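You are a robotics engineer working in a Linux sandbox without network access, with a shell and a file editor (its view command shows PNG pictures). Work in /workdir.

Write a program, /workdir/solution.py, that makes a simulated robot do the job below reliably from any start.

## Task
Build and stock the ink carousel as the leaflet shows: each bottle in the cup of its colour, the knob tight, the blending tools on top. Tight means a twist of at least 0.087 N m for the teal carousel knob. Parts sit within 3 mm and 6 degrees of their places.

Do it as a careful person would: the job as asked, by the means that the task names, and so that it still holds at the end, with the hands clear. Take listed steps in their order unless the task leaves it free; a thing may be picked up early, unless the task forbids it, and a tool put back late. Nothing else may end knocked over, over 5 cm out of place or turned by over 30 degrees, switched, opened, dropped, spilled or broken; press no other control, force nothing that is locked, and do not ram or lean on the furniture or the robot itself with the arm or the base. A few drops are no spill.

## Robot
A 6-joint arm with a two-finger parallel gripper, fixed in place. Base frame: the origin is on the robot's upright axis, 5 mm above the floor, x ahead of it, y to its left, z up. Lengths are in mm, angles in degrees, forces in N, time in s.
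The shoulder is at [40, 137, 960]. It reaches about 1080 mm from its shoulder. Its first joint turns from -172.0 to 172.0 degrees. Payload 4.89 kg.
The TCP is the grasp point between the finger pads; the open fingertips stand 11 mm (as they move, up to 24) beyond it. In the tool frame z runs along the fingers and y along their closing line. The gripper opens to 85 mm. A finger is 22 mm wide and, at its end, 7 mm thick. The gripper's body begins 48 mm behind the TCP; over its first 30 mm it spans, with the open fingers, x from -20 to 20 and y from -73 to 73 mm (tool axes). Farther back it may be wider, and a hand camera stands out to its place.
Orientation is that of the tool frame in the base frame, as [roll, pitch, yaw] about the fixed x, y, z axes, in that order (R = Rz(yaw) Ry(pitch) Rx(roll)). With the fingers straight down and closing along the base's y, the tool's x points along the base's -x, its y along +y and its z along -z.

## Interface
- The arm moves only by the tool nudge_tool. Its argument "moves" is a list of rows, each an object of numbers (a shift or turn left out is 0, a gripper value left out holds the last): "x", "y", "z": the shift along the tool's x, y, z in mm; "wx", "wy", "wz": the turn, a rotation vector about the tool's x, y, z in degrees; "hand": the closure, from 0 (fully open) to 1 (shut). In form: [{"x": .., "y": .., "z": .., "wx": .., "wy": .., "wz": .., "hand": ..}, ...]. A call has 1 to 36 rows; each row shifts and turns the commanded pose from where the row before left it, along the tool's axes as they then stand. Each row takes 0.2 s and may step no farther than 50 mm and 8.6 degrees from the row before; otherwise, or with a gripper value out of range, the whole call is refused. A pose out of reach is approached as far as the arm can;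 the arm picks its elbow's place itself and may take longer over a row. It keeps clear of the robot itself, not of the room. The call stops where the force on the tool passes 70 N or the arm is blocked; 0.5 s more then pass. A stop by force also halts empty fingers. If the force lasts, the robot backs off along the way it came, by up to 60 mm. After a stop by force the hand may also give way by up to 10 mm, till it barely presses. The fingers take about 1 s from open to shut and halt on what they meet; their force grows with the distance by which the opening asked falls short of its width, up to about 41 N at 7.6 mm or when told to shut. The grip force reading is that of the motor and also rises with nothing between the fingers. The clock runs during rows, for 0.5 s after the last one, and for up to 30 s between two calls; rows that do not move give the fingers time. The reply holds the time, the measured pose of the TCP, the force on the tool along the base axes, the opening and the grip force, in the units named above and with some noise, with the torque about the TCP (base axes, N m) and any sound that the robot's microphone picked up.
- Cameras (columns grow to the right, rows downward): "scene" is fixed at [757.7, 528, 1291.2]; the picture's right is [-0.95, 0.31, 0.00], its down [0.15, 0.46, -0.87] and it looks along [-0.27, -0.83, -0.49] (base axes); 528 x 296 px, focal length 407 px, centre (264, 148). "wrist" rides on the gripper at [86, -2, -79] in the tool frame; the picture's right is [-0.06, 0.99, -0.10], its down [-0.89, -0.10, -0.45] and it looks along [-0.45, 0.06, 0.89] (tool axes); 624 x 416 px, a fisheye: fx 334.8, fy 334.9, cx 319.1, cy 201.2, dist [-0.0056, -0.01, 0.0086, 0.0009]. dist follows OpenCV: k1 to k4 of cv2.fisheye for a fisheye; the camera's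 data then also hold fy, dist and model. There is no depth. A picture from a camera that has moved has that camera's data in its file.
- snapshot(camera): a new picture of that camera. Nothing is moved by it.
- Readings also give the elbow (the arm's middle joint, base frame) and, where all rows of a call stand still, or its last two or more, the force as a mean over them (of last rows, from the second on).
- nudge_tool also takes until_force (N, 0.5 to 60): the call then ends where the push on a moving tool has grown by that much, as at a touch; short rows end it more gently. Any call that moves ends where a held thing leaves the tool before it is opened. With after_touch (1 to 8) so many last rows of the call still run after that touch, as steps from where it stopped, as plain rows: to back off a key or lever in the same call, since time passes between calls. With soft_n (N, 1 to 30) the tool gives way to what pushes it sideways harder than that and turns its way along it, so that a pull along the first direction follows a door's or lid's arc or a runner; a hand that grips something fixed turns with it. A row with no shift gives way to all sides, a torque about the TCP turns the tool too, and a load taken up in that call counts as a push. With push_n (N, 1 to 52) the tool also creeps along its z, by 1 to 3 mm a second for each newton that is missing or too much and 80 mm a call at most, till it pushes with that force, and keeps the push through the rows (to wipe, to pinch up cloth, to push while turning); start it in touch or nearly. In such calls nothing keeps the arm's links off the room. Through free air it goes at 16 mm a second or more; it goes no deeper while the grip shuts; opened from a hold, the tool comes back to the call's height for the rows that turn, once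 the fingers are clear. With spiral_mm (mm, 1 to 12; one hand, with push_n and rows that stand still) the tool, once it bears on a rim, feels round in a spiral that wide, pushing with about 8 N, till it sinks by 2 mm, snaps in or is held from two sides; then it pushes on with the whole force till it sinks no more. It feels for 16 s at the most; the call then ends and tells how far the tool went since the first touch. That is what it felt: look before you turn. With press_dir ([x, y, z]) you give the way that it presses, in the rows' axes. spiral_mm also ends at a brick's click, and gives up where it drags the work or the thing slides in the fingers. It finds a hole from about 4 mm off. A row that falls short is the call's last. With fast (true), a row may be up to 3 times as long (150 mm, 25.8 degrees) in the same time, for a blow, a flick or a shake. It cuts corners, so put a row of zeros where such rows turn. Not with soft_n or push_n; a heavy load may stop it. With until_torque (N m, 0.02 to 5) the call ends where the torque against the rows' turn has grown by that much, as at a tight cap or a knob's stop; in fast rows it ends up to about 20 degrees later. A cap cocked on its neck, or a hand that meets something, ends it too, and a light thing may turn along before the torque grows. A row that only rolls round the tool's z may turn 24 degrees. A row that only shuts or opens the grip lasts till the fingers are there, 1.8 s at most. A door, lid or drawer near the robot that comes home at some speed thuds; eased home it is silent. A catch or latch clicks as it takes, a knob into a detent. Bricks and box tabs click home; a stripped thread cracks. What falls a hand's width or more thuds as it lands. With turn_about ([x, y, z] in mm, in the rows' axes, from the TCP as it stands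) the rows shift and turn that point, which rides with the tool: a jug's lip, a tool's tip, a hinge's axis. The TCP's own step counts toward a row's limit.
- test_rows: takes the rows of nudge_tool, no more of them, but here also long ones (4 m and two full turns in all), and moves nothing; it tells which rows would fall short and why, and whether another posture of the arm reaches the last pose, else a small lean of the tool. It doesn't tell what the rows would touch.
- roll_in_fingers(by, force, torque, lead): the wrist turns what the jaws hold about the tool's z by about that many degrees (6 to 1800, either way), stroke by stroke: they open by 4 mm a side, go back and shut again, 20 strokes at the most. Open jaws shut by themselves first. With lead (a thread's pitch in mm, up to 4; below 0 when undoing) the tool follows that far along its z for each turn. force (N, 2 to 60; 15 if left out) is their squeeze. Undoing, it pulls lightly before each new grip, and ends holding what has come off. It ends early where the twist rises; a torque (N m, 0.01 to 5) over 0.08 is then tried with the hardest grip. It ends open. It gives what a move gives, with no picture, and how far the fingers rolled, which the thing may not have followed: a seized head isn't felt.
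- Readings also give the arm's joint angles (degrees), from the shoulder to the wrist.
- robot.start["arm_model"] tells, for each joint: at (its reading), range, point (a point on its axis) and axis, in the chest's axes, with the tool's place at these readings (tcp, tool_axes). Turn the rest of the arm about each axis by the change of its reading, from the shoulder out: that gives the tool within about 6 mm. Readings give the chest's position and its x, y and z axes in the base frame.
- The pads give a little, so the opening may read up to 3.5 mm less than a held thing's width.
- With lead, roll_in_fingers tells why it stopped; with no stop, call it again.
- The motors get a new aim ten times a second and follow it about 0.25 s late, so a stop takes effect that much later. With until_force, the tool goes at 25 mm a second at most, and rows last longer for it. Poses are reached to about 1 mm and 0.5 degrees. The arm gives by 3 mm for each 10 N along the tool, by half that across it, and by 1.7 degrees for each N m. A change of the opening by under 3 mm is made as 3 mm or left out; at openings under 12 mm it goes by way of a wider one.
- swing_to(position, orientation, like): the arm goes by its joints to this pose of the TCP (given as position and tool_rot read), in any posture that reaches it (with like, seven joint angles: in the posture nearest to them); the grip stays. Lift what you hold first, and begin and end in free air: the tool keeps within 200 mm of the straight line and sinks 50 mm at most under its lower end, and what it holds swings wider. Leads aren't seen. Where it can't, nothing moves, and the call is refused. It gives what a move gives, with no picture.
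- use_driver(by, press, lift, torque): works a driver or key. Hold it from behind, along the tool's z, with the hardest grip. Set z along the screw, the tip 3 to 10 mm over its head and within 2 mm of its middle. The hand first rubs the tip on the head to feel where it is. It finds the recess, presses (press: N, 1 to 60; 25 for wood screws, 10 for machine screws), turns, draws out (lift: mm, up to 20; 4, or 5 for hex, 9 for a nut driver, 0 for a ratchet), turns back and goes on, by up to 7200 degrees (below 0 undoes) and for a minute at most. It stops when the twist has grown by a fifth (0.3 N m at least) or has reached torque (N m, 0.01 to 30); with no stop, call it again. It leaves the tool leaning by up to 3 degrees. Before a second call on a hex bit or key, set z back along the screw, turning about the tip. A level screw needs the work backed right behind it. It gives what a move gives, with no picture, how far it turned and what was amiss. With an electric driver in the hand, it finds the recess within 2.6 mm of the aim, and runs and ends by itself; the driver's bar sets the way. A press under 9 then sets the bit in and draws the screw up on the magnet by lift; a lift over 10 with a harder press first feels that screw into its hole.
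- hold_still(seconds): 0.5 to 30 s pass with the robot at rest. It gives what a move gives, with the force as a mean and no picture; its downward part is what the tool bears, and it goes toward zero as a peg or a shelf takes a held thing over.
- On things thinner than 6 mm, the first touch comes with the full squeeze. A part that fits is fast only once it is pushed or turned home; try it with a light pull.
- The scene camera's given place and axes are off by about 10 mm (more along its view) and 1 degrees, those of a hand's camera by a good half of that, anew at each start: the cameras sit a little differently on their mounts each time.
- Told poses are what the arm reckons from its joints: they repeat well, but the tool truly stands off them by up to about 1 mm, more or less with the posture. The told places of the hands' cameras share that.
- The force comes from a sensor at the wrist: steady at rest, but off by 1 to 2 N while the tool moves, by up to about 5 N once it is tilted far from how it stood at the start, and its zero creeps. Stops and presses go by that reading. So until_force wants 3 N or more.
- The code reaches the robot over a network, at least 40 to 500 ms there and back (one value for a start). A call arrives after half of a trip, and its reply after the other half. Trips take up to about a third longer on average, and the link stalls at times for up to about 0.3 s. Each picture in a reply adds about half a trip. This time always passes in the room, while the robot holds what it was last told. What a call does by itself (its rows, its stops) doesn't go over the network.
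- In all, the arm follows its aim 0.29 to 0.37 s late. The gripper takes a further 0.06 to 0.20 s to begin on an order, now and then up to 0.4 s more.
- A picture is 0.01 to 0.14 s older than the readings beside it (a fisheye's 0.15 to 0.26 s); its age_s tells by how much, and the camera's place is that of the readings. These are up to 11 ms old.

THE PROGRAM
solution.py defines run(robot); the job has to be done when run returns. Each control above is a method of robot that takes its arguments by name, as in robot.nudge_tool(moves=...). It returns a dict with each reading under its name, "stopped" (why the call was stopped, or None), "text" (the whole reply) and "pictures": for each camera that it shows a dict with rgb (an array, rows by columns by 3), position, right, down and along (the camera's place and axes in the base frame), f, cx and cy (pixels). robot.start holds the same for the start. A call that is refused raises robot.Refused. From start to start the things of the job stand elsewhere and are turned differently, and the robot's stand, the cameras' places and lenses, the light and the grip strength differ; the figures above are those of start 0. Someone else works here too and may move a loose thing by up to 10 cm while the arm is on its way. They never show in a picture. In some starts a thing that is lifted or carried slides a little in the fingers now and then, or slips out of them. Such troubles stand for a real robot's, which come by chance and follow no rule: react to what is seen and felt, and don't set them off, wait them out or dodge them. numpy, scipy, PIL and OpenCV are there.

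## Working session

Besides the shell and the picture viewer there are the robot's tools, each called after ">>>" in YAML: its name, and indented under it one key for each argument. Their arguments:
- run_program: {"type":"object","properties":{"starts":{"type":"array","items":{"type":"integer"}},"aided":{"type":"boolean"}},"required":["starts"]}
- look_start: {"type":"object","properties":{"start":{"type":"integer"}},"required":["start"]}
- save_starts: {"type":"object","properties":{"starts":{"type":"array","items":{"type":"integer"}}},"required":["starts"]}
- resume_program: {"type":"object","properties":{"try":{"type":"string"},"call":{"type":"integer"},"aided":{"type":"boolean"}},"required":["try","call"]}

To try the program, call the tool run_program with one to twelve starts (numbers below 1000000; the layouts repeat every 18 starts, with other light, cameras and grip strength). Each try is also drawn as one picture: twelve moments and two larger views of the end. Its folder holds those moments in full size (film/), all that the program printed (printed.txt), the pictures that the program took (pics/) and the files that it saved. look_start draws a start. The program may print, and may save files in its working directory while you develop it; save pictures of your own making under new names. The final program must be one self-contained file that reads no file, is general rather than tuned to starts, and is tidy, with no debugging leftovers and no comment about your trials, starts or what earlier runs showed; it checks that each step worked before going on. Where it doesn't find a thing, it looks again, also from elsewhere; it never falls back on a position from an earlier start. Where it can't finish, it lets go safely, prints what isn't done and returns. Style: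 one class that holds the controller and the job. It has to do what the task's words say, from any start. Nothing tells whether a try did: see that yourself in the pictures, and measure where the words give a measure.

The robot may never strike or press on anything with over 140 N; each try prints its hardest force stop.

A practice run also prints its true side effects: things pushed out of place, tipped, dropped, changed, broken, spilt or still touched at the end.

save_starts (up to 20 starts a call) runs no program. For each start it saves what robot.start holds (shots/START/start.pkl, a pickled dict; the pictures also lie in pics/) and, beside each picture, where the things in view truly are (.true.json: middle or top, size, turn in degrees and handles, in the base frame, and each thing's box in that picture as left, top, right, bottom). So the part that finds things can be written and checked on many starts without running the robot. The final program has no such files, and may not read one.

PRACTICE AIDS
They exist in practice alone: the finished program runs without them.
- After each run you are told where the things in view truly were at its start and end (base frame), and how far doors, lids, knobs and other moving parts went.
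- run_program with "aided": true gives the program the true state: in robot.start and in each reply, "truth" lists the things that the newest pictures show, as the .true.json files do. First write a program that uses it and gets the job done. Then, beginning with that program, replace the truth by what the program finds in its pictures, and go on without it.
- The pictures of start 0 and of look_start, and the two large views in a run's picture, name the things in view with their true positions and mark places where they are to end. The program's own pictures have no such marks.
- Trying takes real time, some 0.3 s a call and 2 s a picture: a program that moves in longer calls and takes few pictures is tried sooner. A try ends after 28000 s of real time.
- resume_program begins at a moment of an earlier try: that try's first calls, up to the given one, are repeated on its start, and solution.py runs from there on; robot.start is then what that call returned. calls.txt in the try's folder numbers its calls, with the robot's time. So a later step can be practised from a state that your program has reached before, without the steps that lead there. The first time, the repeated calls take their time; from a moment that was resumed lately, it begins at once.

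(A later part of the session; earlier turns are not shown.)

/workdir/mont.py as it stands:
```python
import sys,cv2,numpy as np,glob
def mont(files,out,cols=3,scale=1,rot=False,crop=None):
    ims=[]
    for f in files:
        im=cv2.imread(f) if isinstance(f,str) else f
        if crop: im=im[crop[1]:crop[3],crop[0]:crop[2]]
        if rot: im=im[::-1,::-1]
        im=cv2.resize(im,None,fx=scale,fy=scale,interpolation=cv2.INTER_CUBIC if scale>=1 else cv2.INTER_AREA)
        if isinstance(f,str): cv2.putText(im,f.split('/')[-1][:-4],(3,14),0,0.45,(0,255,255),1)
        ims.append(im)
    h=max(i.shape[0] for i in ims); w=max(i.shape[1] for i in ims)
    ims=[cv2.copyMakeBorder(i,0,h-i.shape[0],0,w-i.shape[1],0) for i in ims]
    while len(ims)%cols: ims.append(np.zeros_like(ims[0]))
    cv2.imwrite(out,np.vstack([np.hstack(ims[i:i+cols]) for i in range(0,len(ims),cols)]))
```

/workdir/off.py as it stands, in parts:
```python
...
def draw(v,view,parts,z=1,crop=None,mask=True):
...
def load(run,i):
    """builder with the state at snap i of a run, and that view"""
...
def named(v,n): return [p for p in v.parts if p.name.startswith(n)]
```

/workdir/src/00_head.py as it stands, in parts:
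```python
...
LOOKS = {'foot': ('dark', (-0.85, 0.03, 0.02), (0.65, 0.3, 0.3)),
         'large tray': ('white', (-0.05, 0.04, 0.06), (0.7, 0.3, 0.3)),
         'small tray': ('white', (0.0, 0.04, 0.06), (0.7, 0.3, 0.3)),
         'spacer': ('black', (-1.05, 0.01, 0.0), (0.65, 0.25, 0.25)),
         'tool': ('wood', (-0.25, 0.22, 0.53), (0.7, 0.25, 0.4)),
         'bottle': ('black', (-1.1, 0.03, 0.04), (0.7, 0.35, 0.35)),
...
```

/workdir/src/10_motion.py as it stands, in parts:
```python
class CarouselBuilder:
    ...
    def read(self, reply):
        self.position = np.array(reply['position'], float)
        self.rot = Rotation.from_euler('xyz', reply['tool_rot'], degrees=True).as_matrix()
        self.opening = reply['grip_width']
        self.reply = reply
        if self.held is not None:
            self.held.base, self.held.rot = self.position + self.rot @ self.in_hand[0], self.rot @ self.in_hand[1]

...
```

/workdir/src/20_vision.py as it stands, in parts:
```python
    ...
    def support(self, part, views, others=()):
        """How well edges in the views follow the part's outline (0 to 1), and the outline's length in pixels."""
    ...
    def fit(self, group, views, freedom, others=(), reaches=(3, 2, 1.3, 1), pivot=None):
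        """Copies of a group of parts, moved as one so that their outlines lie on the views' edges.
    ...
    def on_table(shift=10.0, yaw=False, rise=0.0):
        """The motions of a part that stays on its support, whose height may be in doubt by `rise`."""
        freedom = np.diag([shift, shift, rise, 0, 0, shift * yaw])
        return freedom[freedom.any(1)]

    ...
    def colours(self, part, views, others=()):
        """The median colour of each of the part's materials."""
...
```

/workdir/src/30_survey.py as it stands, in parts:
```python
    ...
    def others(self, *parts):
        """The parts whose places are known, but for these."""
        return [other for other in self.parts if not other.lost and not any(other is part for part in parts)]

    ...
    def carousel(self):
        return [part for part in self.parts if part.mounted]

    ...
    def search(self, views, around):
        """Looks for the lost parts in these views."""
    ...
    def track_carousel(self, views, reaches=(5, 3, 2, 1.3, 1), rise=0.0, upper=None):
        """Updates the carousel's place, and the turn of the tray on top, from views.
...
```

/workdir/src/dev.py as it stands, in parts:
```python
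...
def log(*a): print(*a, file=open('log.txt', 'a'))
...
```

>>> run_program:
  starts: [1,2,3,4,5,6,8,9,10,11,13,14]
  aided: true

```text
start 1: the program ran to its end; ended at 1296 s after 670 calls; force stops 0; side effects: none; picture: runs/019_start1/film.png
truly, at the start (base frame, mm): carousel foot middle [511.0, -488.0, 832.0], turned -131.0 degrees; large carousel tray middle [145.0, -703.0, 766.0], turned -114.0 degrees; black spacer tube middle [224.0, -802.0, 778.0], turned 14.0 degrees; small carousel tray middle [281.0, -596.0, 762.0], turned -110.0 degrees; brass glide ring middle [536.0, -164.0, 752.0], turned -30.0 degrees; brass glide ring middle [456.0, -312.0, 752.0], turned -137.0 degrees; sealed red ink bottle middle [648.0, -66.0, 783.0], turned 2.0 degrees; sealed orange ink bottle middle [716.0, -444.0, 783.0], turned -66.0 degrees; sealed yellow ink bottle middle [546.0, -221.0, 783.0], turned 167.0 degrees; sealed green ink bottle middle [483.0, -256.0, 783.0], turned -179.0 degrees; sealed teal ink bottle middle [598.0, -280.0, 783.0], turned 25.0 degrees; sealed blue ink bottle middle [318.0, -765.0, 783.0], turned 147.0 degrees; sealed purple ink bottle middle [638.0, -562.0, 783.0], turned 39.0 degrees; sealed pink ink bottle middle [369.0, -381.0, 783.0], turned 44.0 degrees; sealed brown ink bottle middle [286.0, -805.0, 783.0], turned 146.0 degrees; sealed grey ink bottle middle [752.0, -66.0, 783.0], turned 66.0 degrees
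truly, at the end (base frame, mm): carousel foot middle [512.0, -489.0, 832.0], turned -131.0 degrees; large carousel tray middle [512.0, -489.0, 790.0], turned -88.0 degrees; black spacer tube middle [512.0, -489.0, 837.0], turned 40.0 degrees; small carousel tray middle [512.0, -489.0, 890.0], turned -92.0 degrees; sealed red ink bottle middle [448.0, -492.0, 812.0], turned -36.0 degrees; sealed orange ink bottle middle [463.0, -529.0, 812.0], turned -37.0 degrees; sealed yellow ink bottle middle [496.0, -551.0, 812.0], turned 67.0 degrees; sealed green ink bottle middle [535.0, -549.0, 812.0], turned 125.0 degrees; sealed teal ink bottle middle [566.0, -525.0, 812.0], turned 0.0 degrees; sealed blue ink bottle middle [576.0, -487.0, 812.0], turned 174.0 degrees; sealed purple ink bottle middle [563.0, -450.0, 812.0], turned 74.0 degrees; sealed pink ink bottle middle [530.0, -428.0, 812.0], turned 60.0 degrees; sealed brown ink bottle middle [491.0, -428.0, 812.0], turned -127.0 degrees; sealed grey ink bottle middle [460.0, -453.0, 812.0], turned 11.0 degrees; wooden blending tool middle [542.0, -462.0, 918.0], turned 88.0 degrees; wooden blending tool middle [485.0, -460.0, 918.0], turned 78.0 degrees
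Stopped: not seated tool

start 2: the program did not end by itself; ended at 37 s after 36 calls; force stops 0; side effects: none; picture: runs/019_start2/film.png
truly, at the start (base frame, mm): carousel foot middle [353.0, -559.0, 826.0], turned -132.0 degrees; large carousel tray middle [-10.0, -736.0, 761.0], turned -121.0 degrees; black spacer tube middle [451.0, -683.0, 774.0], turned 48.0 degrees; small carousel tray middle [156.0, -701.0, 757.0], turned -50.0 degrees; brass glide ring middle [390.0, -402.0, 748.0], turned 53.0 degrees; brass glide ring middle [499.0, -457.0, 748.0], turned 134.0 degrees; sealed red ink bottle middle [441.0, -342.0, 778.0], turned -12.0 degrees; sealed orange ink bottle middle [166.0, -507.0, 778.0], turned 152.0 degrees; sealed yellow ink bottle middle [147.0, -867.0, 778.0], turned 42.0 degrees; sealed green ink bottle middle [672.0, -281.0, 778.0], turned 22.0 degrees; sealed teal ink bottle middle [605.0, -500.0, 778.0], turned 22.0 degrees; sealed blue ink bottle middle [664.0, -466.0, 778.0], turned -142.0 degrees; sealed purple ink bottle middle [635.0, -640.0, 778.0], turned -78.0 degrees; sealed pink ink bottle middle [475.0, -529.0, 778.0], turned 96.0 degrees; sealed brown ink bottle middle [351.0, -771.0, 778.0], turned -142.0 degrees; sealed grey ink bottle middle [-11.0, -879.0, 778.0], turned 151.0 degrees
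truly, at the end (base frame, mm): carousel foot middle [353.0, -559.0, 826.0], turned -132.0 degrees; large carousel tray middle [-10.0, -736.0, 761.0], turned -121.0 degrees; black spacer tube middle [451.0, -683.0, 774.0], turned 48.0 degrees; small carousel tray middle [156.0, -701.0, 757.0], turned -50.0 degrees; brass glide ring middle [390.0, -402.0, 748.0], turned 53.0 degrees; brass glide ring middle [499.0, -457.0, 748.0], turned 134.0 degrees; sealed red ink bottle middle [441.0, -342.0, 778.0], turned -12.0 degrees; sealed orange ink bottle middle [166.0, -507.0, 778.0], turned 152.0 degrees; sealed yellow ink bottle middle [147.0, -867.0, 778.0], turned 42.0 degrees; sealed green ink bottle middle [672.0, -281.0, 778.0], turned 22.0 degrees; sealed teal ink bottle middle [605.0, -500.0, 778.0], turned 22.0 degrees; sealed blue ink bottle middle [664.0, -466.0, 778.0], turned -142.0 degrees; sealed purple ink bottle middle [635.0, -640.0, 778.0], turned -78.0 degrees; sealed pink ink bottle middle [475.0, -529.0, 778.0], turned 96.0 degrees; sealed brown ink bottle middle [351.0, -771.0, 778.0], turned -142.0 degrees; sealed grey ink bottle middle [-11.0, -879.0, 778.0], turned 151.0 degrees

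start 3: the program ran to its end; ended at 1321 s after 670 calls; force stops 0; side effects: none; picture: runs/019_start3/film.png
truly, at the start (base frame, mm): carousel foot middle [209.0, -607.0, 831.0], turned -151.0 degrees; large carousel tray middle [-16.0, -639.0, 765.0], turned -151.0 degrees; black spacer tube middle [392.0, -680.0, 777.0], turned 3.0 degrees; small carousel tray middle [-165.0, -736.0, 761.0], turned 137.0 degrees; brass glide ring middle [342.0, -345.0, 752.0], turned -60.0 degrees; brass glide ring middle [561.0, -494.0, 752.0], turned -61.0 degrees; sealed red ink bottle middle [365.0, -593.0, 782.0], turned -65.0 degrees; sealed orange ink bottle middle [37.0, -787.0, 782.0], turned -166.0 degrees; sealed yellow ink bottle middle [69.0, -952.0, 782.0], turned 167.0 degrees; sealed green ink bottle middle [274.0, -695.0, 782.0], turned 36.0 degrees; sealed teal ink bottle middle [250.0, -742.0, 782.0], turned -40.0 degrees; sealed blue ink bottle middle [484.0, -312.0, 782.0], turned -75.0 degrees; sealed purple ink bottle middle [104.0, -477.0, 782.0], turned -163.0 degrees; sealed pink ink bottle middle [146.0, -780.0, 782.0], turned 61.0 degrees; sealed brown ink bottle middle [373.0, -409.0, 782.0], turned 145.0 degrees; sealed grey ink bottle middle [193.0, -408.0, 782.0], turned -14.0 degrees
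truly, at the end (base frame, mm): carousel foot middle [212.0, -607.0, 831.0], turned -156.0 degrees; large carousel tray middle [212.0, -607.0, 789.0], turned -128.0 degrees; black spacer tube middle [212.0, -607.0, 836.0], turned -20.0 degrees; small carousel tray middle [212.0, -606.0, 888.0], turned -137.0 degrees; sealed red ink bottle middle [161.0, -568.0, 811.0], turned -67.0 degrees; sealed orange ink bottle middle [148.0, -605.0, 811.0], turned -116.0 degrees; sealed yellow ink bottle middle [159.0, -642.0, 811.0], turned -135.0 degrees; sealed green ink bottle middle [190.0, -667.0, 811.0], turned -24.0 degrees; sealed teal ink bottle middle [229.0, -668.0, 811.0], turned -66.0 degrees; sealed blue ink bottle middle [262.0, -646.0, 811.0], turned -115.0 degrees; sealed purple ink bottle middle [276.0, -609.0, 811.0], turned -113.0 degrees; sealed pink ink bottle middle [265.0, -571.0, 811.0], turned 65.0 degrees; sealed brown ink bottle middle [233.0, -548.0, 811.0], turned -180.0 degrees; sealed grey ink bottle middle [194.0, -546.0, 811.0], turned -35.0 degrees; wooden blending tool middle [213.0, -567.0, 916.0], turned -81.0 degrees; wooden blending tool middle [211.0, -648.0, 916.0], turned -17.0 degrees
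The carousel is built and stocked.

start 4: the program ran to its end; ended at 1264 s after 621 calls; force stops 0; side effects: none; picture: runs/019_start4/film.png
truly, at the start (base frame, mm): carousel foot middle [563.0, -390.0, 833.0], turned -135.0 degrees; large carousel tray middle [388.0, -548.0, 766.0], turned -98.0 degrees; black spacer tube middle [515.0, -678.0, 779.0], turned 137.0 degrees; small carousel tray middle [198.0, -672.0, 762.0], turned -56.0 degrees; brass glide ring middle [688.0, -179.0, 752.0], turned -87.0 degrees; brass glide ring middle [470.0, -315.0, 752.0], turned -112.0 degrees; sealed red ink bottle middle [340.0, -677.0, 784.0], turned -81.0 degrees; sealed orange ink bottle middle [569.0, -172.0, 784.0], turned -114.0 degrees; sealed yellow ink bottle middle [606.0, -590.0, 784.0], turned 63.0 degrees; sealed green ink bottle middle [659.0, -230.0, 784.0], turned 86.0 degrees; sealed teal ink bottle middle [751.0, -103.0, 784.0], turned -46.0 degrees; sealed blue ink bottle middle [434.0, -679.0, 784.0], turned 88.0 degrees; sealed purple ink bottle middle [695.0, -381.0, 784.0], turned 104.0 degrees; sealed pink ink bottle middle [665.0, -311.0, 784.0], turned 52.0 degrees; sealed brown ink bottle middle [398.0, -864.0, 784.0], turned 110.0 degrees; sealed grey ink bottle middle [529.0, -626.0, 784.0], turned -153.0 degrees
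truly, at the end (base frame, mm): carousel foot middle [563.0, -390.0, 833.0], turned -137.0 degrees; large carousel tray middle [563.0, -390.0, 790.0], turned -84.0 degrees; black spacer tube middle [563.0, -390.0, 839.0], turned 144.0 degrees; small carousel tray middle [563.0, -390.0, 893.0], turned -21.0 degrees; sealed red ink bottle middle [498.0, -397.0, 813.0], turned -47.0 degrees; sealed orange ink bottle middle [515.0, -434.0, 813.0], turned -88.0 degrees; sealed yellow ink bottle middle [550.0, -454.0, 813.0], turned 142.0 degrees; sealed green ink bottle middle [590.0, -450.0, 813.0], turned 21.0 degrees; sealed teal ink bottle middle [620.0, -422.0, 813.0], turned -93.0 degrees; sealed blue ink bottle middle [628.0, -383.0, 813.0], turned 114.0 degrees; sealed purple ink bottle middle [612.0, -346.0, 813.0], turned 138.0 degrees; sealed pink ink bottle middle [577.0, -326.0, 813.0], turned 40.0 degrees; sealed brown ink bottle middle [537.0, -331.0, 813.0], turned -170.0 degrees; sealed grey ink bottle middle [507.0, -358.0, 813.0], turned -154.0 degrees; wooden blending tool middle [546.0, -353.0, 921.0], turned 29.0 degrees; wooden blending tool middle [525.0, -407.0, 921.0], turned 43.0 degrees
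The carousel is built and stocked.

start 5: the program ran to its end; ended at 1390 s after 679 calls; force stops 0; side effects: none; picture: runs/019_start5/film.png
truly, at the start (base frame, mm): carousel foot middle [503.0, -434.0, 825.0], turned -150.0 degrees; large carousel tray middle [127.0, -687.0, 759.0], turned -152.0 degrees; black spacer tube middle [383.0, -327.0, 772.0], turned -52.0 degrees; small carousel tray middle [280.0, -633.0, 755.0], turned -141.0 degrees; brass glide ring middle [795.0, -244.0, 746.0], turned -94.0 degrees; brass glide ring middle [353.0, -387.0, 746.0], turned -73.0 degrees; sealed red ink bottle middle [169.0, -849.0, 777.0], turned 50.0 degrees; sealed orange ink bottle middle [485.0, -289.0, 777.0], turned 18.0 degrees; sealed yellow ink bottle middle [724.0, -425.0, 777.0], turned 149.0 degrees; sealed green ink bottle middle [456.0, -651.0, 777.0], turned 62.0 degrees; sealed teal ink bottle middle [638.0, -553.0, 777.0], turned -148.0 degrees; sealed blue ink bottle middle [598.0, -406.0, 777.0], turned -36.0 degrees; sealed purple ink bottle middle [590.0, -319.0, 777.0], turned 158.0 degrees; sealed pink ink bottle middle [685.0, -289.0, 777.0], turned -68.0 degrees; sealed brown ink bottle middle [728.0, -308.0, 777.0], turned -112.0 degrees; sealed grey ink bottle middle [450.0, -706.0, 777.0], turned 32.0 degrees
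truly, at the end (base frame, mm): carousel foot middle [503.0, -434.0, 825.0], turned -147.0 degrees; large carousel tray middle [504.0, -434.0, 783.0], turned -104.0 degrees; black spacer tube middle [503.0, -434.0, 831.0], turned -39.0 degrees; small carousel tray middle [504.0, -434.0, 884.0], turned -110.0 degrees; sealed red ink bottle middle [442.0, -418.0, 806.0], turned 81.0 degrees; sealed orange ink bottle middle [444.0, -457.0, 806.0], turned 39.0 degrees; sealed yellow ink bottle middle [469.0, -489.0, 806.0], turned -163.0 degrees; sealed green ink bottle middle [508.0, -498.0, 806.0], turned 12.0 degrees; sealed teal ink bottle middle [545.0, -484.0, 806.0], turned -179.0 degrees; sealed blue ink bottle middle [566.0, -449.0, 806.0], turned -37.0 degrees; sealed purple ink bottle middle [563.0, -409.0, 806.0], turned 170.0 degrees; sealed pink ink bottle middle [538.0, -379.0, 806.0], turned -104.0 degrees; sealed brown ink bottle middle [500.0, -369.0, 806.0], turned -89.0 degrees; sealed grey ink bottle middle [463.0, -383.0, 806.0], turned 19.0 degrees; wooden blending tool middle [487.0, -397.0, 912.0], turned 151.0 degrees; wooden blending tool middle [467.0, -451.0, 912.0], turned -55.0 degrees
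The carousel is built and stocked.

start 6: the program ran to its end; ended at 1235 s after 635 calls; force stops 0; side effects: none; picture: runs/019_start6/film.png
truly, at the start (base frame, mm): carousel foot middle [555.0, -466.0, 818.0], turned -117.0 degrees; large carousel tray middle [352.0, -565.0, 751.0], turned -94.0 degrees; black spacer tube middle [386.0, -391.0, 764.0], turned -97.0 degrees; small carousel tray middle [286.0, -755.0, 747.0], turned -24.0 degrees; brass glide ring middle [650.0, -523.0, 738.0], turned -135.0 degrees; brass glide ring middle [574.0, -200.0, 738.0], turned 34.0 degrees; sealed red ink bottle middle [642.0, -158.0, 769.0], turned 3.0 degrees; sealed orange ink bottle middle [600.0, -360.0, 769.0], turned 140.0 degrees; sealed yellow ink bottle middle [495.0, -698.0, 769.0], turned 47.0 degrees; sealed green ink bottle middle [844.0, -317.0, 769.0], turned 52.0 degrees; sealed teal ink bottle middle [665.0, -344.0, 769.0], turned 95.0 degrees; sealed blue ink bottle middle [903.0, -370.0, 769.0], turned -8.0 degrees; sealed purple ink bottle middle [454.0, -348.0, 769.0], turned 49.0 degrees; sealed pink ink bottle middle [456.0, -711.0, 769.0], turned 133.0 degrees; sealed brown ink bottle middle [408.0, -882.0, 769.0], turned 55.0 degrees; sealed grey ink bottle middle [609.0, -566.0, 769.0], turned -91.0 degrees
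truly, at the end (base frame, mm): carousel foot middle [556.0, -466.0, 818.0], turned -117.0 degrees; large carousel tray middle [556.0, -466.0, 776.0], turned -77.0 degrees; black spacer tube middle [556.0, -466.0, 823.0], turned -88.0 degrees; small carousel tray middle [555.0, -466.0, 876.0], turned 3.0 degrees; sealed red ink bottle middle [493.0, -480.0, 798.0], turned -6.0 degrees; sealed orange ink bottle middle [513.0, -515.0, 798.0], turned -146.0 degrees; sealed green ink bottle middle [588.0, -521.0, 798.0], turned -11.0 degrees; sealed teal ink bottle middle [614.0, -492.0, 798.0], turned 76.0 degrees; sealed blue ink bottle middle [619.0, -452.0, 798.0], turned -73.0 degrees; sealed purple ink bottle middle [598.0, -419.0, 798.0], turned 102.0 degrees; sealed pink ink bottle middle [561.0, -402.0, 798.0], turned 103.0 degrees; sealed brown ink bottle middle [523.0, -411.0, 798.0], turned 146.0 degrees; sealed grey ink bottle middle [497.0, -441.0, 798.0], turned -108.0 degrees; wooden blending tool middle [528.0, -496.0, 904.0], turned 91.0 degrees; wooden blending tool middle [526.0, -439.0, 904.0], turned 172.0 degrees; wooden blending tool middle [584.0, -436.0, 904.0], turned -107.0 degrees
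The carousel is built and stocked.

start 8: the program ran to its end; ended at 1399 s after 667 calls; force stops 0; side effects: none; picture: runs/019_start8/film.png
truly, at the start (base frame, mm): carousel foot middle [636.0, -437.0, 819.0], turned -134.0 degrees; large carousel tray middle [343.0, -672.0, 751.0], turned -91.0 degrees; black spacer tube middle [404.0, -784.0, 764.0], turned -48.0 degrees; small carousel tray middle [481.0, -574.0, 747.0], turned -130.0 degrees; brass glide ring middle [789.0, -39.0, 738.0], turned -16.0 degrees; brass glide ring middle [913.0, -163.0, 738.0], turned -108.0 degrees; sealed red ink bottle middle [749.0, -283.0, 769.0], turned 121.0 degrees; sealed orange ink bottle middle [639.0, -60.0, 769.0], turned -165.0 degrees; sealed yellow ink bottle middle [599.0, -78.0, 769.0], turned 25.0 degrees; sealed green ink bottle middle [902.0, -223.0, 769.0], turned -24.0 degrees; sealed teal ink bottle middle [570.0, -690.0, 769.0], turned 39.0 degrees; sealed blue ink bottle middle [825.0, -377.0, 769.0], turned 166.0 degrees; sealed purple ink bottle middle [685.0, 15.0, 769.0], turned -45.0 degrees; sealed pink ink bottle middle [772.0, -324.0, 769.0], turned -135.0 degrees; sealed brown ink bottle middle [527.0, -895.0, 769.0], turned 96.0 degrees; sealed grey ink bottle middle [679.0, -176.0, 769.0], turned 65.0 degrees
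truly, at the end (base frame, mm): carousel foot middle [637.0, -437.0, 819.0], turned -135.0 degrees; large carousel tray middle [637.0, -437.0, 776.0], turned -60.0 degrees; black spacer tube middle [637.0, -437.0, 825.0], turned -22.0 degrees; small carousel tray middle [637.0, -437.0, 878.0], turned -114.0 degrees; sealed red ink bottle middle [580.0, -470.0, 799.0], turned 130.0 degrees; sealed orange ink bottle middle [612.0, -497.0, 799.0], turned -129.0 degrees; sealed yellow ink bottle middle [652.0, -501.0, 799.0], turned -66.0 degrees; sealed green ink bottle middle [687.0, -480.0, 799.0], turned -92.0 degrees; sealed teal ink bottle middle [703.0, -443.0, 799.0], turned 57.0 degrees; sealed blue ink bottle middle [694.0, -403.0, 799.0], turned 174.0 degrees; sealed purple ink bottle middle [663.0, -376.0, 799.0], turned -20.0 degrees; sealed pink ink bottle middle [623.0, -372.0, 799.0], turned -156.0 degrees; sealed brown ink bottle middle [588.0, -394.0, 799.0], turned 42.0 degrees; sealed grey ink bottle middle [572.0, -431.0, 799.0], turned 48.0 degrees; wooden blending tool middle [676.0, -423.0, 907.0], turned 12.0 degrees; wooden blending tool middle [622.0, -399.0, 907.0], turned 87.0 degrees
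Stopped: not seated tool

start 9: the program did not end by itself; ended at 40 s after 36 calls; force stops 0; side effects: none; picture: runs/019_start9/film.png
truly, at the start (base frame, mm): carousel foot middle [355.0, -672.0, 828.0], turned -131.0 degrees; large carousel tray middle [174.0, -743.0, 763.0], turned -118.0 degrees; black spacer tube middle [247.0, -842.0, 775.0], turned -96.0 degrees; small carousel tray middle [37.0, -863.0, 759.0], turned 124.0 degrees; brass glide ring middle [584.0, -255.0, 750.0], turned 156.0 degrees; brass glide ring middle [558.0, -440.0, 750.0], turned -43.0 degrees; sealed red ink bottle middle [372.0, -902.0, 780.0], turned -65.0 degrees; sealed orange ink bottle middle [103.0, -982.0, 780.0], turned -98.0 degrees; sealed yellow ink bottle middle [177.0, -910.0, 780.0], turned 38.0 degrees; sealed green ink bottle middle [292.0, -802.0, 780.0], turned -27.0 degrees; sealed teal ink bottle middle [565.0, -384.0, 780.0], turned -122.0 degrees; sealed blue ink bottle middle [371.0, -798.0, 780.0], turned 158.0 degrees; sealed purple ink bottle middle [206.0, -979.0, 780.0], turned -117.0 degrees; sealed pink ink bottle middle [668.0, -543.0, 780.0], turned 52.0 degrees; sealed brown ink bottle middle [719.0, -430.0, 780.0], turned 36.0 degrees; sealed grey ink bottle middle [571.0, -509.0, 780.0], turned 5.0 degrees
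truly, at the end (base frame, mm): carousel foot middle [355.0, -672.0, 828.0], turned -131.0 degrees; large carousel tray middle [174.0, -743.0, 763.0], turned -118.0 degrees; black spacer tube middle [247.0, -842.0, 775.0], turned -96.0 degrees; small carousel tray middle [37.0, -863.0, 759.0], turned 124.0 degrees; brass glide ring middle [584.0, -255.0, 750.0], turned 156.0 degrees; brass glide ring middle [558.0, -440.0, 750.0], turned -43.0 degrees; sealed red ink bottle middle [372.0, -902.0, 780.0], turned -65.0 degrees; sealed orange ink bottle middle [103.0, -982.0, 780.0], turned -98.0 degrees; sealed yellow ink bottle middle [177.0, -910.0, 780.0], turned 38.0 degrees; sealed green ink bottle middle [292.0, -802.0, 780.0], turned -27.0 degrees; sealed teal ink bottle middle [565.0, -384.0, 780.0], turned -122.0 degrees; sealed blue ink bottle middle [371.0, -798.0, 780.0], turned 158.0 degrees; sealed purple ink bottle middle [206.0, -979.0, 780.0], turned -117.0 degrees; sealed pink ink bottle middle [668.0, -543.0, 780.0], turned 52.0 degrees; sealed brown ink bottle middle [719.0, -430.0, 780.0], turned 36.0 degrees; sealed grey ink bottle middle [571.0, -509.0, 780.0], turned 5.0 degrees

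start 10: the program ran to its end; ended at 404 s after 205 calls; force stops 0; side effects: cr blue is still touched; picture: runs/019_start10/film.png
truly, at the start (base frame, mm): carousel foot middle [376.0, -564.0, 824.0], turned -140.0 degrees; large carousel tray middle [182.0, -666.0, 753.0], turned -135.0 degrees; black spacer tube middle [335.0, -926.0, 766.0], turned 129.0 degrees; small carousel tray middle [3.0, -778.0, 749.0], turned -126.0 degrees; brass glide ring middle [704.0, -409.0, 739.0], turned 178.0 degrees; brass glide ring middle [285.0, -478.0, 739.0], turned -138.0 degrees; sealed red ink bottle middle [515.0, -514.0, 772.0], turned -151.0 degrees; sealed orange ink bottle middle [584.0, -366.0, 772.0], turned -35.0 degrees; sealed yellow ink bottle middle [447.0, -661.0, 772.0], turned 99.0 degrees; sealed green ink bottle middle [253.0, -913.0, 772.0], turned 41.0 degrees; sealed teal ink bottle middle [239.0, -514.0, 772.0], turned 90.0 degrees; sealed blue ink bottle middle [317.0, -402.0, 772.0], turned -31.0 degrees; sealed purple ink bottle middle [135.0, -988.0, 772.0], turned -97.0 degrees; sealed pink ink bottle middle [566.0, -215.0, 772.0], turned 67.0 degrees; sealed brown ink bottle middle [493.0, -552.0, 772.0], turned -136.0 degrees; sealed grey ink bottle middle [283.0, -776.0, 772.0], turned 150.0 degrees
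truly, at the end (base frame, mm): carousel foot middle [375.0, -564.0, 824.0], turned -140.0 degrees; large carousel tray middle [375.0, -564.0, 780.0], turned -119.0 degrees; black spacer tube middle [335.0, -926.0, 766.0], turned 129.0 degrees; small carousel tray middle [3.0, -778.0, 749.0], turned -126.0 degrees; brass glide ring middle [704.0, -409.0, 739.0], turned 178.0 degrees; sealed red ink bottle middle [515.0, -514.0, 772.0], turned -151.0 degrees; sealed orange ink bottle middle [584.0, -366.0, 772.0], turned -35.0 degrees; sealed yellow ink bottle middle [447.0, -661.0, 772.0], turned 99.0 degrees; sealed green ink bottle middle [253.0, -913.0, 772.0], turned 41.0 degrees; sealed teal ink bottle middle [239.0, -514.0, 772.0], turned 90.0 degrees; sealed blue ink bottle middle [435.0, -597.0, 801.0], turned -20.0 degrees; sealed purple ink bottle middle [444.0, -556.0, 801.0], turned -89.0 degrees; sealed pink ink bottle middle [427.0, -517.0, 803.0], turned 23.0 degrees; sealed brown ink bottle middle [493.0, -552.0, 772.0], turned -136.0 degrees; sealed grey ink bottle middle [283.0, -776.0, 772.0], turned 150.0 degrees; wooden blending tool middle [430.0, -381.0, 773.0], turned 154.0 degrees
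Stopped: holding blue bottle

start 11: the program ran to its end; ended at 295 s after 152 calls; force stops 0; side effects: none; picture: runs/019_start11/film.png
truly, at the start (base frame, mm): carousel foot middle [582.0, -430.0, 827.0], turned -115.0 degrees; large carousel tray middle [338.0, -753.0, 761.0], turned -106.0 degrees; black spacer tube middle [457.0, -432.0, 773.0], turned -50.0 degrees; small carousel tray middle [453.0, -624.0, 757.0], turned -114.0 degrees; brass glide ring middle [675.0, -164.0, 747.0], turned -7.0 degrees; brass glide ring middle [900.0, -272.0, 747.0], turned -79.0 degrees; sealed red ink bottle middle [604.0, -672.0, 778.0], turned -45.0 degrees; sealed orange ink bottle middle [754.0, -439.0, 778.0], turned -156.0 degrees; sealed yellow ink bottle middle [658.0, -612.0, 778.0], turned -148.0 degrees; sealed green ink bottle middle [642.0, -268.0, 778.0], turned 72.0 degrees; sealed teal ink bottle middle [690.0, -112.0, 778.0], turned 67.0 degrees; sealed blue ink bottle middle [535.0, -179.0, 778.0], turned 40.0 degrees; sealed purple ink bottle middle [523.0, -325.0, 778.0], turned -81.0 degrees; sealed pink ink bottle middle [585.0, -849.0, 778.0], turned -41.0 degrees; sealed brown ink bottle middle [808.0, -232.0, 778.0], turned 72.0 degrees; sealed grey ink bottle middle [526.0, -827.0, 778.0], turned 110.0 degrees
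truly, at the end (base frame, mm): carousel foot middle [582.0, -430.0, 827.0], turned -115.0 degrees; large carousel tray middle [583.0, -430.0, 786.0], turned -81.0 degrees; black spacer tube middle [457.0, -432.0, 773.0], turned -50.0 degrees; small carousel tray middle [453.0, -624.0, 757.0], turned -114.0 degrees; brass glide ring middle [900.0, -272.0, 747.0], turned -79.0 degrees; sealed red ink bottle middle [604.0, -672.0, 778.0], turned -45.0 degrees; sealed orange ink bottle middle [754.0, -439.0, 778.0], turned -156.0 degrees; sealed yellow ink bottle middle [658.0, -612.0, 778.0], turned -148.0 degrees; sealed green ink bottle middle [642.0, -268.0, 778.0], turned 72.0 degrees; sealed teal ink bottle middle [690.0, -112.0, 778.0], turned 67.0 degrees; sealed blue ink bottle middle [535.0, -179.0, 778.0], turned 40.0 degrees; sealed purple ink bottle middle [628.0, -383.0, 806.0], turned -32.0 degrees; sealed pink ink bottle middle [593.0, -366.0, 806.0], turned -15.0 degrees; sealed brown ink bottle middle [808.0, -232.0, 778.0], turned 72.0 degrees; sealed grey ink bottle middle [526.0, -827.0, 778.0], turned 110.0 degrees; wooden blending tool middle [811.0, -292.0, 780.0], turned -161.0 degrees
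Stopped: not seated purple bottle

start 13: the program ran to its end; ended at 1216 s after 664 calls; force stops 0; side effects: none; picture: runs/019_start13/film.png
truly, at the start (base frame, mm): carousel foot middle [433.0, -639.0, 829.0], turned -138.0 degrees; large carousel tray middle [255.0, -697.0, 763.0], turned -166.0 degrees; black spacer tube middle [186.0, -974.0, 775.0], turned 114.0 degrees; small carousel tray middle [53.0, -828.0, 759.0], turned 147.0 degrees; brass glide ring middle [599.0, -477.0, 749.0], turned -26.0 degrees; brass glide ring middle [645.0, -653.0, 749.0], turned -71.0 degrees; sealed red ink bottle middle [714.0, -604.0, 780.0], turned -5.0 degrees; sealed orange ink bottle middle [298.0, -905.0, 780.0], turned 92.0 degrees; sealed yellow ink bottle middle [329.0, -509.0, 780.0], turned -108.0 degrees; sealed green ink bottle middle [493.0, -541.0, 780.0], turned 47.0 degrees; sealed teal ink bottle middle [86.0, -956.0, 780.0], turned -122.0 degrees; sealed blue ink bottle middle [274.0, -860.0, 780.0], turned -133.0 degrees; sealed purple ink bottle middle [487.0, -460.0, 780.0], turned 138.0 degrees; sealed pink ink bottle middle [787.0, -660.0, 780.0], turned 125.0 degrees; sealed brown ink bottle middle [395.0, -481.0, 780.0], turned -69.0 degrees; sealed grey ink bottle middle [642.0, -575.0, 780.0], turned 106.0 degrees
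truly, at the end (base frame, mm): carousel foot middle [434.0, -639.0, 829.0], turned -139.0 degrees; large carousel tray middle [435.0, -639.0, 787.0], turned -160.0 degrees; black spacer tube middle [434.0, -639.0, 835.0], turned 132.0 degrees; small carousel tray middle [434.0, -638.0, 888.0], turned 173.0 degrees; sealed red ink bottle middle [413.0, -578.0, 810.0], turned -61.0 degrees; sealed orange ink bottle middle [382.0, -602.0, 810.0], turned 99.0 degrees; sealed yellow ink bottle middle [370.0, -641.0, 810.0], turned -83.0 degrees; sealed green ink bottle middle [384.0, -678.0, 810.0], turned 89.0 degrees; sealed blue ink bottle middle [456.0, -699.0, 810.0], turned -153.0 degrees; sealed purple ink bottle middle [488.0, -675.0, 810.0], turned 126.0 degrees; sealed pink ink bottle middle [500.0, -637.0, 810.0], turned 85.0 degrees; sealed brown ink bottle middle [486.0, -599.0, 810.0], turned -69.0 degrees; sealed grey ink bottle middle [454.0, -577.0, 810.0], turned 17.0 degrees; wooden blending tool middle [402.0, -664.0, 916.0], turned 132.0 degrees; wooden blending tool middle [408.0, -606.0, 916.0], turned 39.0 degrees; wooden blending tool middle [465.0, -613.0, 916.0], turned -21.0 degrees
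The carousel is built and stocked.

start 14: the program ran to its end; ended at 1330 s after 647 calls; force stops 0; side effects: none; picture: runs/019_start14/film.png
truly, at the start (base frame, mm): carousel foot middle [208.0, -508.0, 824.0], turned 91.0 degrees; large carousel tray middle [78.0, -691.0, 758.0], turned -128.0 degrees; black spacer tube middle [34.0, -950.0, 770.0], turned -47.0 degrees; small carousel tray middle [-92.0, -819.0, 754.0], turned -155.0 degrees; brass glide ring middle [686.0, -347.0, 745.0], turned -52.0 degrees; brass glide ring middle [696.0, -593.0, 745.0], turned 79.0 degrees; sealed red ink bottle middle [573.0, -465.0, 775.0], turned -167.0 degrees; sealed orange ink bottle middle [473.0, -369.0, 775.0], turned 164.0 degrees; sealed yellow ink bottle middle [676.0, -670.0, 775.0], turned 28.0 degrees; sealed green ink bottle middle [128.0, -821.0, 775.0], turned -111.0 degrees; sealed teal ink bottle middle [529.0, -407.0, 775.0], turned -116.0 degrees; sealed blue ink bottle middle [341.0, -615.0, 775.0], turned -11.0 degrees; sealed purple ink bottle middle [500.0, -316.0, 775.0], turned 51.0 degrees; sealed pink ink bottle middle [294.0, -798.0, 775.0], turned -128.0 degrees; sealed brown ink bottle middle [433.0, -688.0, 775.0], turned 84.0 degrees; sealed grey ink bottle middle [308.0, -410.0, 775.0], turned -16.0 degrees
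truly, at the end (base frame, mm): carousel foot middle [208.0, -508.0, 824.0], turned 91.0 degrees; large carousel tray middle [208.0, -508.0, 782.0], turned -122.0 degrees; black spacer tube middle [208.0, -508.0, 830.0], turned -38.0 degrees; small carousel tray middle [208.0, -507.0, 882.0], turned -135.0 degrees; sealed red ink bottle middle [155.0, -474.0, 805.0], turned 157.0 degrees; sealed orange ink bottle middle [144.0, -513.0, 805.0], turned 174.0 degrees; sealed green ink bottle middle [192.0, -571.0, 805.0], turned -154.0 degrees; sealed teal ink bottle middle [232.0, -567.0, 805.0], turned -163.0 degrees; sealed blue ink bottle middle [263.0, -542.0, 805.0], turned -21.0 degrees; sealed purple ink bottle middle [272.0, -503.0, 805.0], turned 51.0 degrees; sealed pink ink bottle middle [258.0, -466.0, 805.0], turned -131.0 degrees; sealed brown ink bottle middle [224.0, -445.0, 805.0], turned 119.0 degrees; sealed grey ink bottle middle [185.0, -448.0, 805.0], turned -41.0 degrees; wooden blending tool middle [168.0, -507.0, 910.0], turned -117.0 degrees; wooden blending tool middle [208.0, -466.0, 910.0], turned 98.0 degrees; wooden blending tool middle [249.0, -508.0, 910.0], turned -38.0 degrees
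The carousel is built and stocked.
```

```bash
cd /workdir && cat > rep.py <<'EOF'
import sys,re,glob
run=sys.argv[1]
for d in sorted(glob.glob('runs/%s_start*'%run),key=lambda d:int(d.split('start')[1])):
    if len(sys.argv)>2 and d.split('start')[1] not in sys.argv[2:]: continue
    print('==',d)
    try: L=open(d+'/log.txt').read().split('\n')
    except Exception: print('no log',open(d+'/printed.txt').read()[-500:]); continue
    name=''
    for i,l in enumerate(L):
        if l.startswith('PLAN'): name=l[5:].split('[')[0]
        show=any(k in l for k in ('stock','LOST','FOUND','TAKE','BRING','SET_ASIDE','SEATED','SCREW_DOWN False','lower False','left the tool','aside','None','blocked','thud','NOTE'))
        m=re.search(r'err \[(.*?)\] tilt (\d+)',l)
        if m and 'hold' in l:
            e=list(map(float,m.group(1).split()))
            show|=(2.6<max(map(abs,e))<40 or int(m.group(2))>2)
        if l.startswith('FAILED'): print('\n'.join(x[:150] for x in L[i:] if x.strip() and '~~' not in x and '^^' not in x)[-330:]); break
        if show: print(name,'|',re.sub(' +',' ',l.strip().replace('array','').replace('; the commanded pose is now the measured one',''))[:170])
EOF
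python rep.py 019
```

```text
== runs/019_start1
 | stock mount [3.1 6.7 4.3 0.4 0.2 0.4] table 747.9 scale 0.9657 [([748.0, 915.0], [132.0, 132.0, 167.0])] err [ 0.6 -0.8 -1. ] tilt 0
tool  | SEATED False pic 144
aceback (most recent call last):
  File "solution.py", line 1360, in wrapped
    try: build(); log('DONE')
  File "solution.py", line 1292, in build
    self.install(tool, self.in_cup(small, index))
  File "solution.py", line 1255, in install
    raise RuntimeError('not seated ' + part.name)
RuntimeError: not seated tool
cpu 129
== runs/019_start2
no log 
== runs/019_start3
 | stock mount [ 3. 3. -9.4 -0.3 0.2 0.5] table 747.2 scale 0.9626 [([748.0, 914.0], [131.0, 131.0, 166.0])] err [ 0.2 0.9 -1. ] tilt 0
== runs/019_start4
 | stock mount [ -4.1 4.2 -13.3 0.1 0.3 -0.4] table 748.6 scale 0.9857 [([748.0, 918.0], [135.0, 135.0, 171.0])] err [-0.1 0.9 0.4] tilt 0
== runs/019_start5
 | stock mount [ 3.3 6.2 2.9 0.4 -0.5 0.3] table 741.6 scale 0.9681 [([741.0, 909.0], [133.0, 133.0, 168.0])] err [-0.2 0.6 -0.2] tilt 0
blue bottle  | PLAN blue bottle [ 598.5 -405.8 741.6] r723 -> [ 644. -184.7 741.6] aside [([-45., 0.]), ([-27., 0.])] 0.0s pic 21 t 146.6
blue bottle  | SET_ASIDE True pic 24
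== runs/019_start6
 | stock mount [ 5.2 1.5 -1.1 0.2 0.6 -0.4] table 734.9 scale 0.9678 [([734.0, 901.0], [132.0, 132.0, 167.0])] err [ 0.8 -0.1 0.1] tilt 0
== runs/019_start8
 | stock mount [ 1.3 5. 7.9 -0.1 -0. -0.1] table 734.7 scale 0.9887 [([733.0, 904.0], [135.0, 135.0, 171.0])] err [0.8 0.3 0.7] tilt 0
pink bottle  | hold True w 15.9 54.5 sup 0.14 329 err [0.4 0.1 3. ] tilt 0 pic 28
pink bottle  | hold True w 15.9 54.6 sup 0.41 326 err [1.1 0.9 2.8] tilt 0 pic 29
green bottle  | . 438.0 [ 857.2 -266.8 995.3] F [-0.1, 0.4, 0.2] T 0.03 w 10.0 j6 4.6 ['heard: thud', 'stopped in row 10: the held thing left the tool']
green bottle  | hold False w 10.0 0.0 sup 0.00 229 err [ -1.2 -85.4 216.1] tilt 90 pic 52
green bottle  | BRING False pic 52
green bottle  | PUT_DOWN None pic 52
green bottle  | LOST [('green bottle', ([ 856.6, -266.2, 926.6]), 'err [ -1.2 -85.4 216.1] tilt 90')] pic 52
green bottle  | FOUND [('green bottle', False, ([ 881. , -208.4, 747.1]), ([-0.7, 0.8, 0. ]), 'err [-0.3 -0.5 1.1] tilt 90')]
green bottle  | hold True w 24.8 59.4 sup 0.66 524 err [0.8 0.5 0.8] tilt 90 pic 58
tool  | SEATED False pic 139
raceback (most recent call last):
  File "solution.py", line 1360, in wrapped
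    try: build(); log('DONE')
  File "solution.py", line 1292, in build
    self.install(tool, self.in_cup(small, index))
  File "solution.py", line 1255, in install
    raise RuntimeError('not seated ' + part.name)
RuntimeError: not seated tool
cpu 72
== runs/019_start9
no log 
== runs/019_start10
 | stock mount [-1.9 1.8 -0.2 0.3 -0.5 -0.2] table 734.1 scale 1.0361 [([734.0, 913.0], [142.0, 142.0, 179.0])] err [-0.9 0.4 -0.8] tilt 0
blue bottle  | hold True w 16.8 34.9 sup 0.30 304 err [0.1 0.3 9.9] tilt 1 pic 39
blue bottle  | hold True w 16.8 34.5 sup 0.29 303 err [-0.2 -0.2 9. ] tilt 0 pic 40
blue bottle  | hold True w 16.8 35.1 sup 0.22 306 err [-0.2 0.5 9.6] tilt 0 pic 41
blue bottle  | lower False [-0.2 -0.1 7.1]
(part, seat) if self.upright(part) else None
  File "solution.py", line 1182, in transfer
    self.put_down()
  File "solution.py", line 1353, in _w
    r=getattr(CarouselBuilder,_n)(s,*a,**k)
  File "solution.py", line 1188, in put_down
    raise RuntimeError('holding ' + self.held.name)
RuntimeError: holding blue bottle
cpu 54
== runs/019_start11
 | stock mount [-0.3 -2.3 -8.5 -0. 0.8 -0.3] table 744.6 scale 0.9691 [([743.0, 911.0], [132.0, 132.0, 168.0])] err [ 0.4 -0.8 0.9] tilt 0
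purple bottle  | SEATED False pic 36

  File "solution.py", line 1360, in wrapped
    try: build(); log('DONE')
  File "solution.py", line 1286, in build
    self.install(bottles[ink], self.in_cup(large, large.cups.index(ink)))
  File "solution.py", line 1255, in install
    raise RuntimeError('not seated ' + part.name)
RuntimeError: not seated purple bottle
cpu 51
== runs/019_start13
 | stock mount [ 3.3 0.6 -6.8 0.2 0.4 -0. ] table 744.6 scale 0.9741 [([745.0, 914.0], [133.0, 133.0, 169.0])] err [-0.3 1. -0.6] tilt 0
== runs/019_start14
 | stock mount [ 4.9 0.5 -1.5 0.4 -0.1 0.6] table 739.1 scale 0.9663 [([740.0, 908.0], [132.0, 132.0, 168.0])] err [-0.3 0.1 -1.8] tilt 0
```

```bash
cd /workdir && ls -la runs/019_start2 runs/019_start9; tail -3 runs/019_start2/calls.txt; cat runs/019_start2/printed.txt; ls runs/019_start2/pics | wc -l; grep -h cpu runs/019_start*/log.txt | tr '\n' ' '; sed -n 34,40p runs/019_start1/calls.txt | cut -c1-100
```

```text
runs/019_start2:
total 1356
drwxr-xr-x  4 agent agent    4096 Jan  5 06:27 .
drwxr-xr-x 55 agent agent    4096 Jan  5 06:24 ..
-rw-r--r--  1 agent agent     701 Jan  1  1970 calls.txt
drwxr-xr-x  2 agent agent    4096 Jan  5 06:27 film
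-rw-r--r--  1 agent agent 1287838 Jan  1  1970 film.png
drwxr-xr-x  2 agent agent    4096 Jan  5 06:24 pics
-rw-r--r--  1 agent agent       0 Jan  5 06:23 printed.txt
-rw-r--r--  1 agent agent   75853 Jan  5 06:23 solution.py

runs/019_start9:
total 1268
drwxr-xr-x  4 agent agent    4096 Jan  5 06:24 .
drwxr-xr-x 55 agent agent    4096 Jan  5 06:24 ..
-rw-r--r--  1 agent agent     704 Jan  1  1970 calls.txt
drwxr-xr-x  2 agent agent    4096 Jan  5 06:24 film
-rw-r--r--  1 agent agent 1198825 Jan  1  1970 film.png
drwxr-xr-x  2 agent agent    4096 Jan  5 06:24 pics
-rw-r--r--  1 agent agent       0 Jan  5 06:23 printed.txt
-rw-r--r--  1 agent agent   75853 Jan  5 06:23 solution.py
34 34.4 s test_rows
35 36.5 s nudge_tool
36 36.6 s snapshot
28
cpu 129 cpu 54 cpu 51 cpu 70 cpu 65 cpu 68 cpu 65 cpu 69 cpu 68 cpu 72 34 37.9 s test_rows
35 40.2 s nudge_tool
36 40.4 s snapshot
37 70.7 s test_rows
38 75.6 s nudge_tool
39 75.8 s snapshot
40 76.0 s test_rows
```

View /workdir/runs/019_start2/film.png

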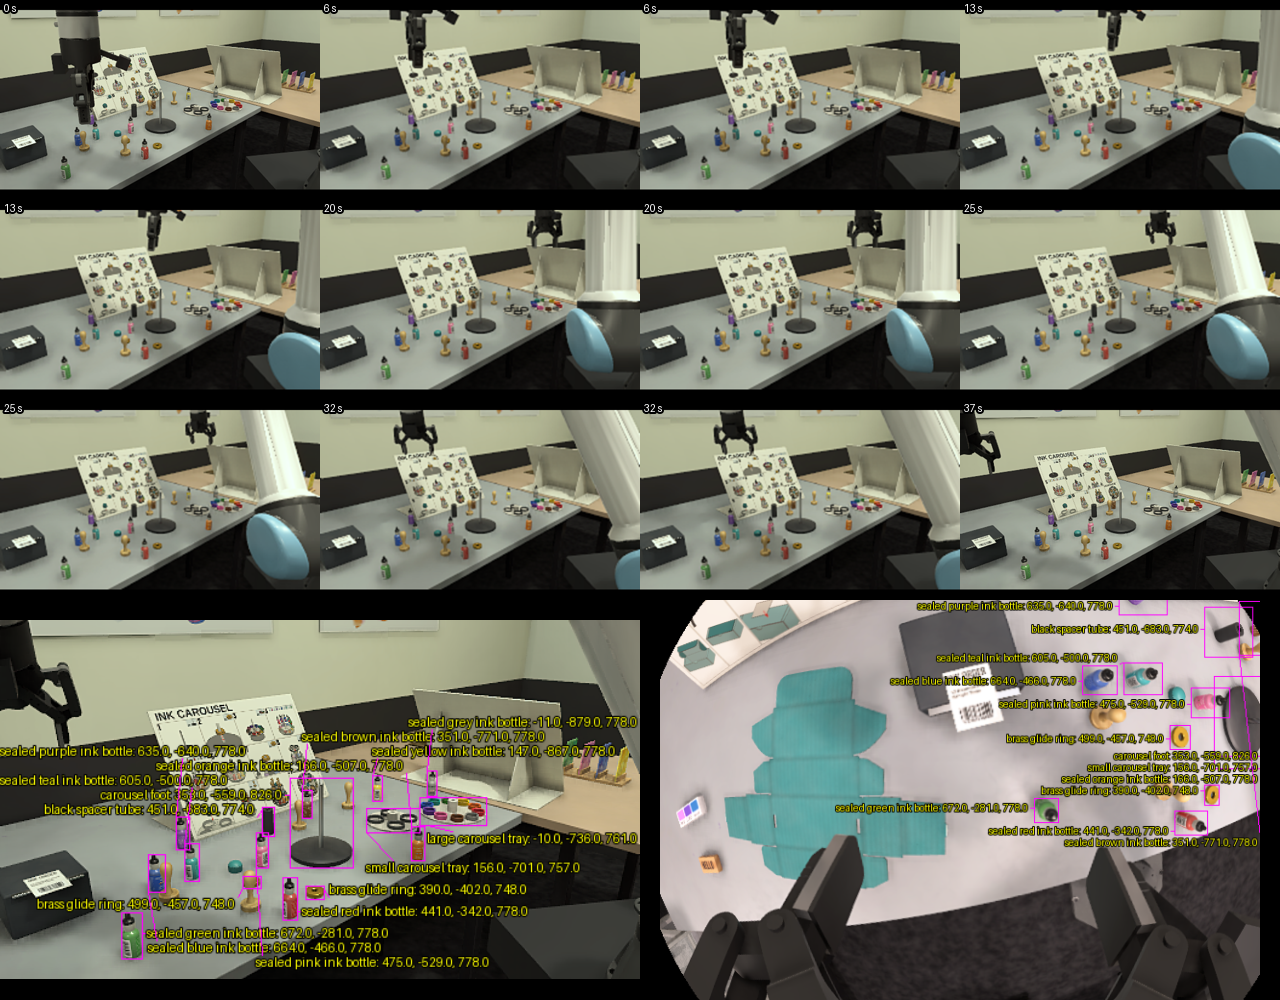

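```bash
cd /workdir && cat > t7.py <<'EOF'
from off import *
ims=[]
for run,i,n in [('019_start1',144,'tool'),('019_start8',139,'tool'),('019_start11',36,'purple')]:
    v,view,c=load(run,i)
    v.track_carousel([view])
    for p in [q for q in named(v,n) if q.mounted]:
        f=v.fit([p],[view],v.on_table(3.0),v.others(p))[0]
        print(run,n,f.base-p.base,v.support(p,[view],v.others(p)),v.support(f,[view],v.others(p)),v.colours(p,[view],v.others(p)).get(LOOKS[p.kind][0]))
    ims.append(draw(v,view,v.carousel(),2,130))
mont(ims,'v/a.png',3)
EOF
OMP_NUM_THREADS=1 python t7.py | sed 's/np.float64//g'; grep -B8 SEATED runs/019_start{1,8,11}/log.txt | cut -c20-190
```

```text
019_start1 tool [-0.03  0.07  0.  ] ((0.6392526737418797), (295.84334257775106)) ((0.6400126168607458), (295.8466882594225)) [-0.02  0.15  0.34]
019_start1 tool [ 0.4  -0.02  0.  ] ((0.6500528493188368), (276.9640401210605)) ((0.6527251130131682), (272.87096630610796)) [-0.24  0.2   0.4 ]
019_start1 tool [-0.12  0.09  0.  ] ((0.5962576146901506), (294.34512559907876)) ((0.5982951492329635), (292.7124999664776)) [-0.21  0.09  0.27]
019_start1 tool [-0.64 -0.16  0.  ] ((0.4554759776364189), (306.4676337179256)) ((0.48832886940484316), (296.0651983552691)) [-0.07  0.07  0.12]
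019_start8 tool [ 1.13 -0.17  0.  ] ((0.6078467106895378), (269.6562154467166)) ((0.6473989892388883), (256.0618961736968)) [-0.2   0.08  0.31]
019_start8 tool [0.52 0.03 0.  ] ((0.6813510267009408), (309.993324280995)) ((0.7277456408883404), (309.9143701011722)) [-0.11  0.19  0.38]
019_start8 tool [-0.08 -0.01  0.  ] ((0.76377751843033), (315.4021884574793)) ((0.7639308943795065), (315.3949761402283)) [-0.24  0.16  0.36]
019_start8 tool [-0.54  0.81  0.  ] ((0.5150884633380746), (246.9270197992138)) ((0.5725961889888113), (226.9201863369272)) [-0.42  0.07  0.2 ]
019_start11 purple [0.04 2.09 0.  ] ((0.2949374487251467), (202.10721935435674)) ((0.5852645507759038), (198.4507108551583)) [-0.98 -0.01 -0.03]
.txt-    refit take tool 2 [-1.   2.4 -0.1] sup 0.46 373 
.txt-    hold True w 22.0 39.6 sup 0.46 404  pic 141
.txt-    hold True w 22.0 39.0 sup 0.45 407  pic 142
.txt-    hold True w 22.0 39.6 sup 0.55 405  pic 143
.txt-    refit track_carousel small tray 2 [-0.  -0.2  0.8] sup 0.73 2299 err [ 0.9 -0.5 -0.3] tilt 0
.txt-      . 1290.2 [ 540.3 -519.2  959.6] F [0.1, -0.3, 1.3] T 0.04 w 22.0 j6 -2.1 ['stopped in row 9: FORCE']
.txt-  lower True [-0.8 -0.6  0.2]
.txt-    refit track_carousel small tray 1 [-0.2  0.2  0. ] sup 0.73 2002 err [ 0.7 -0.3 -1.1] tilt 0
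.txt:  SEATED False pic 144

.txt-    refit take tool 2 [ 0.1 -0.3 -0.4] sup 0.68 577 
.txt-    hold True w 22.0 70.6 sup 0.59 580  pic 136
.txt-    hold True w 22.0 70.8 sup 0.65 581  pic 137
.txt-    hold True w 22.0 70.6 sup 0.61 579  pic 138
.txt-    refit track_carousel small tray 2 [-0.2  0.3  0.1] sup 0.48 998 err [0.5 0.5 1.2] tilt 0
.txt-      . 1391.2 [ 647.1 -469.   951.5] F [1.2, -0.4, 0.9] T -0.03 w 22.0 j6 2.0 ['stopped in row 9: FORCE']
.txt-  lower True [ 0.1  0.1 -0.3]
.txt-    refit track_carousel small tray 1 [ 0.2 -0.5  0. ] sup 0.75 2282 err [0.7 0.1 1. ] tilt 0
.txt:  SEATED False pic 139

g.txt-    refit take purple bottle 1 [-0.2  1.   0. ] sup 0.62 356 err [0.2 0.5 1.5] tilt 0
g.txt-    refit take purple bottle 2 [ 0.1 -0.3 -0.2] sup 0.61 356 err [0.4 0.2 1.3] tilt 0
g.txt-    hold True w 16.0 38.3 sup 0.51 271 err [0.  0.2 1.3] tilt 0 pic 33
g.txt-    hold True w 16.0 38.5 sup 0.64 273 err [-0.4  0.1  1.2] tilt 0 pic 34
g.txt-    hold True w 16.0 37.6 sup 0.67 263 err [0.3 0.4 1.4] tilt 0 pic 35
g.txt-    refit track_carousel large tray 2 [0.  0.2 0. ] sup 0.77 4388 err [-0.4  0.5  1. ] tilt 0
g.txt-  lower True [ 0.3 -0.3 -1. ]
g.txt-    refit track_carousel large tray 1 [-0.6 -0.5  0. ] sup 0.73 3448 err [-1. -1. -0.] tilt 2
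g.txt:  SEATED False pic 36
```

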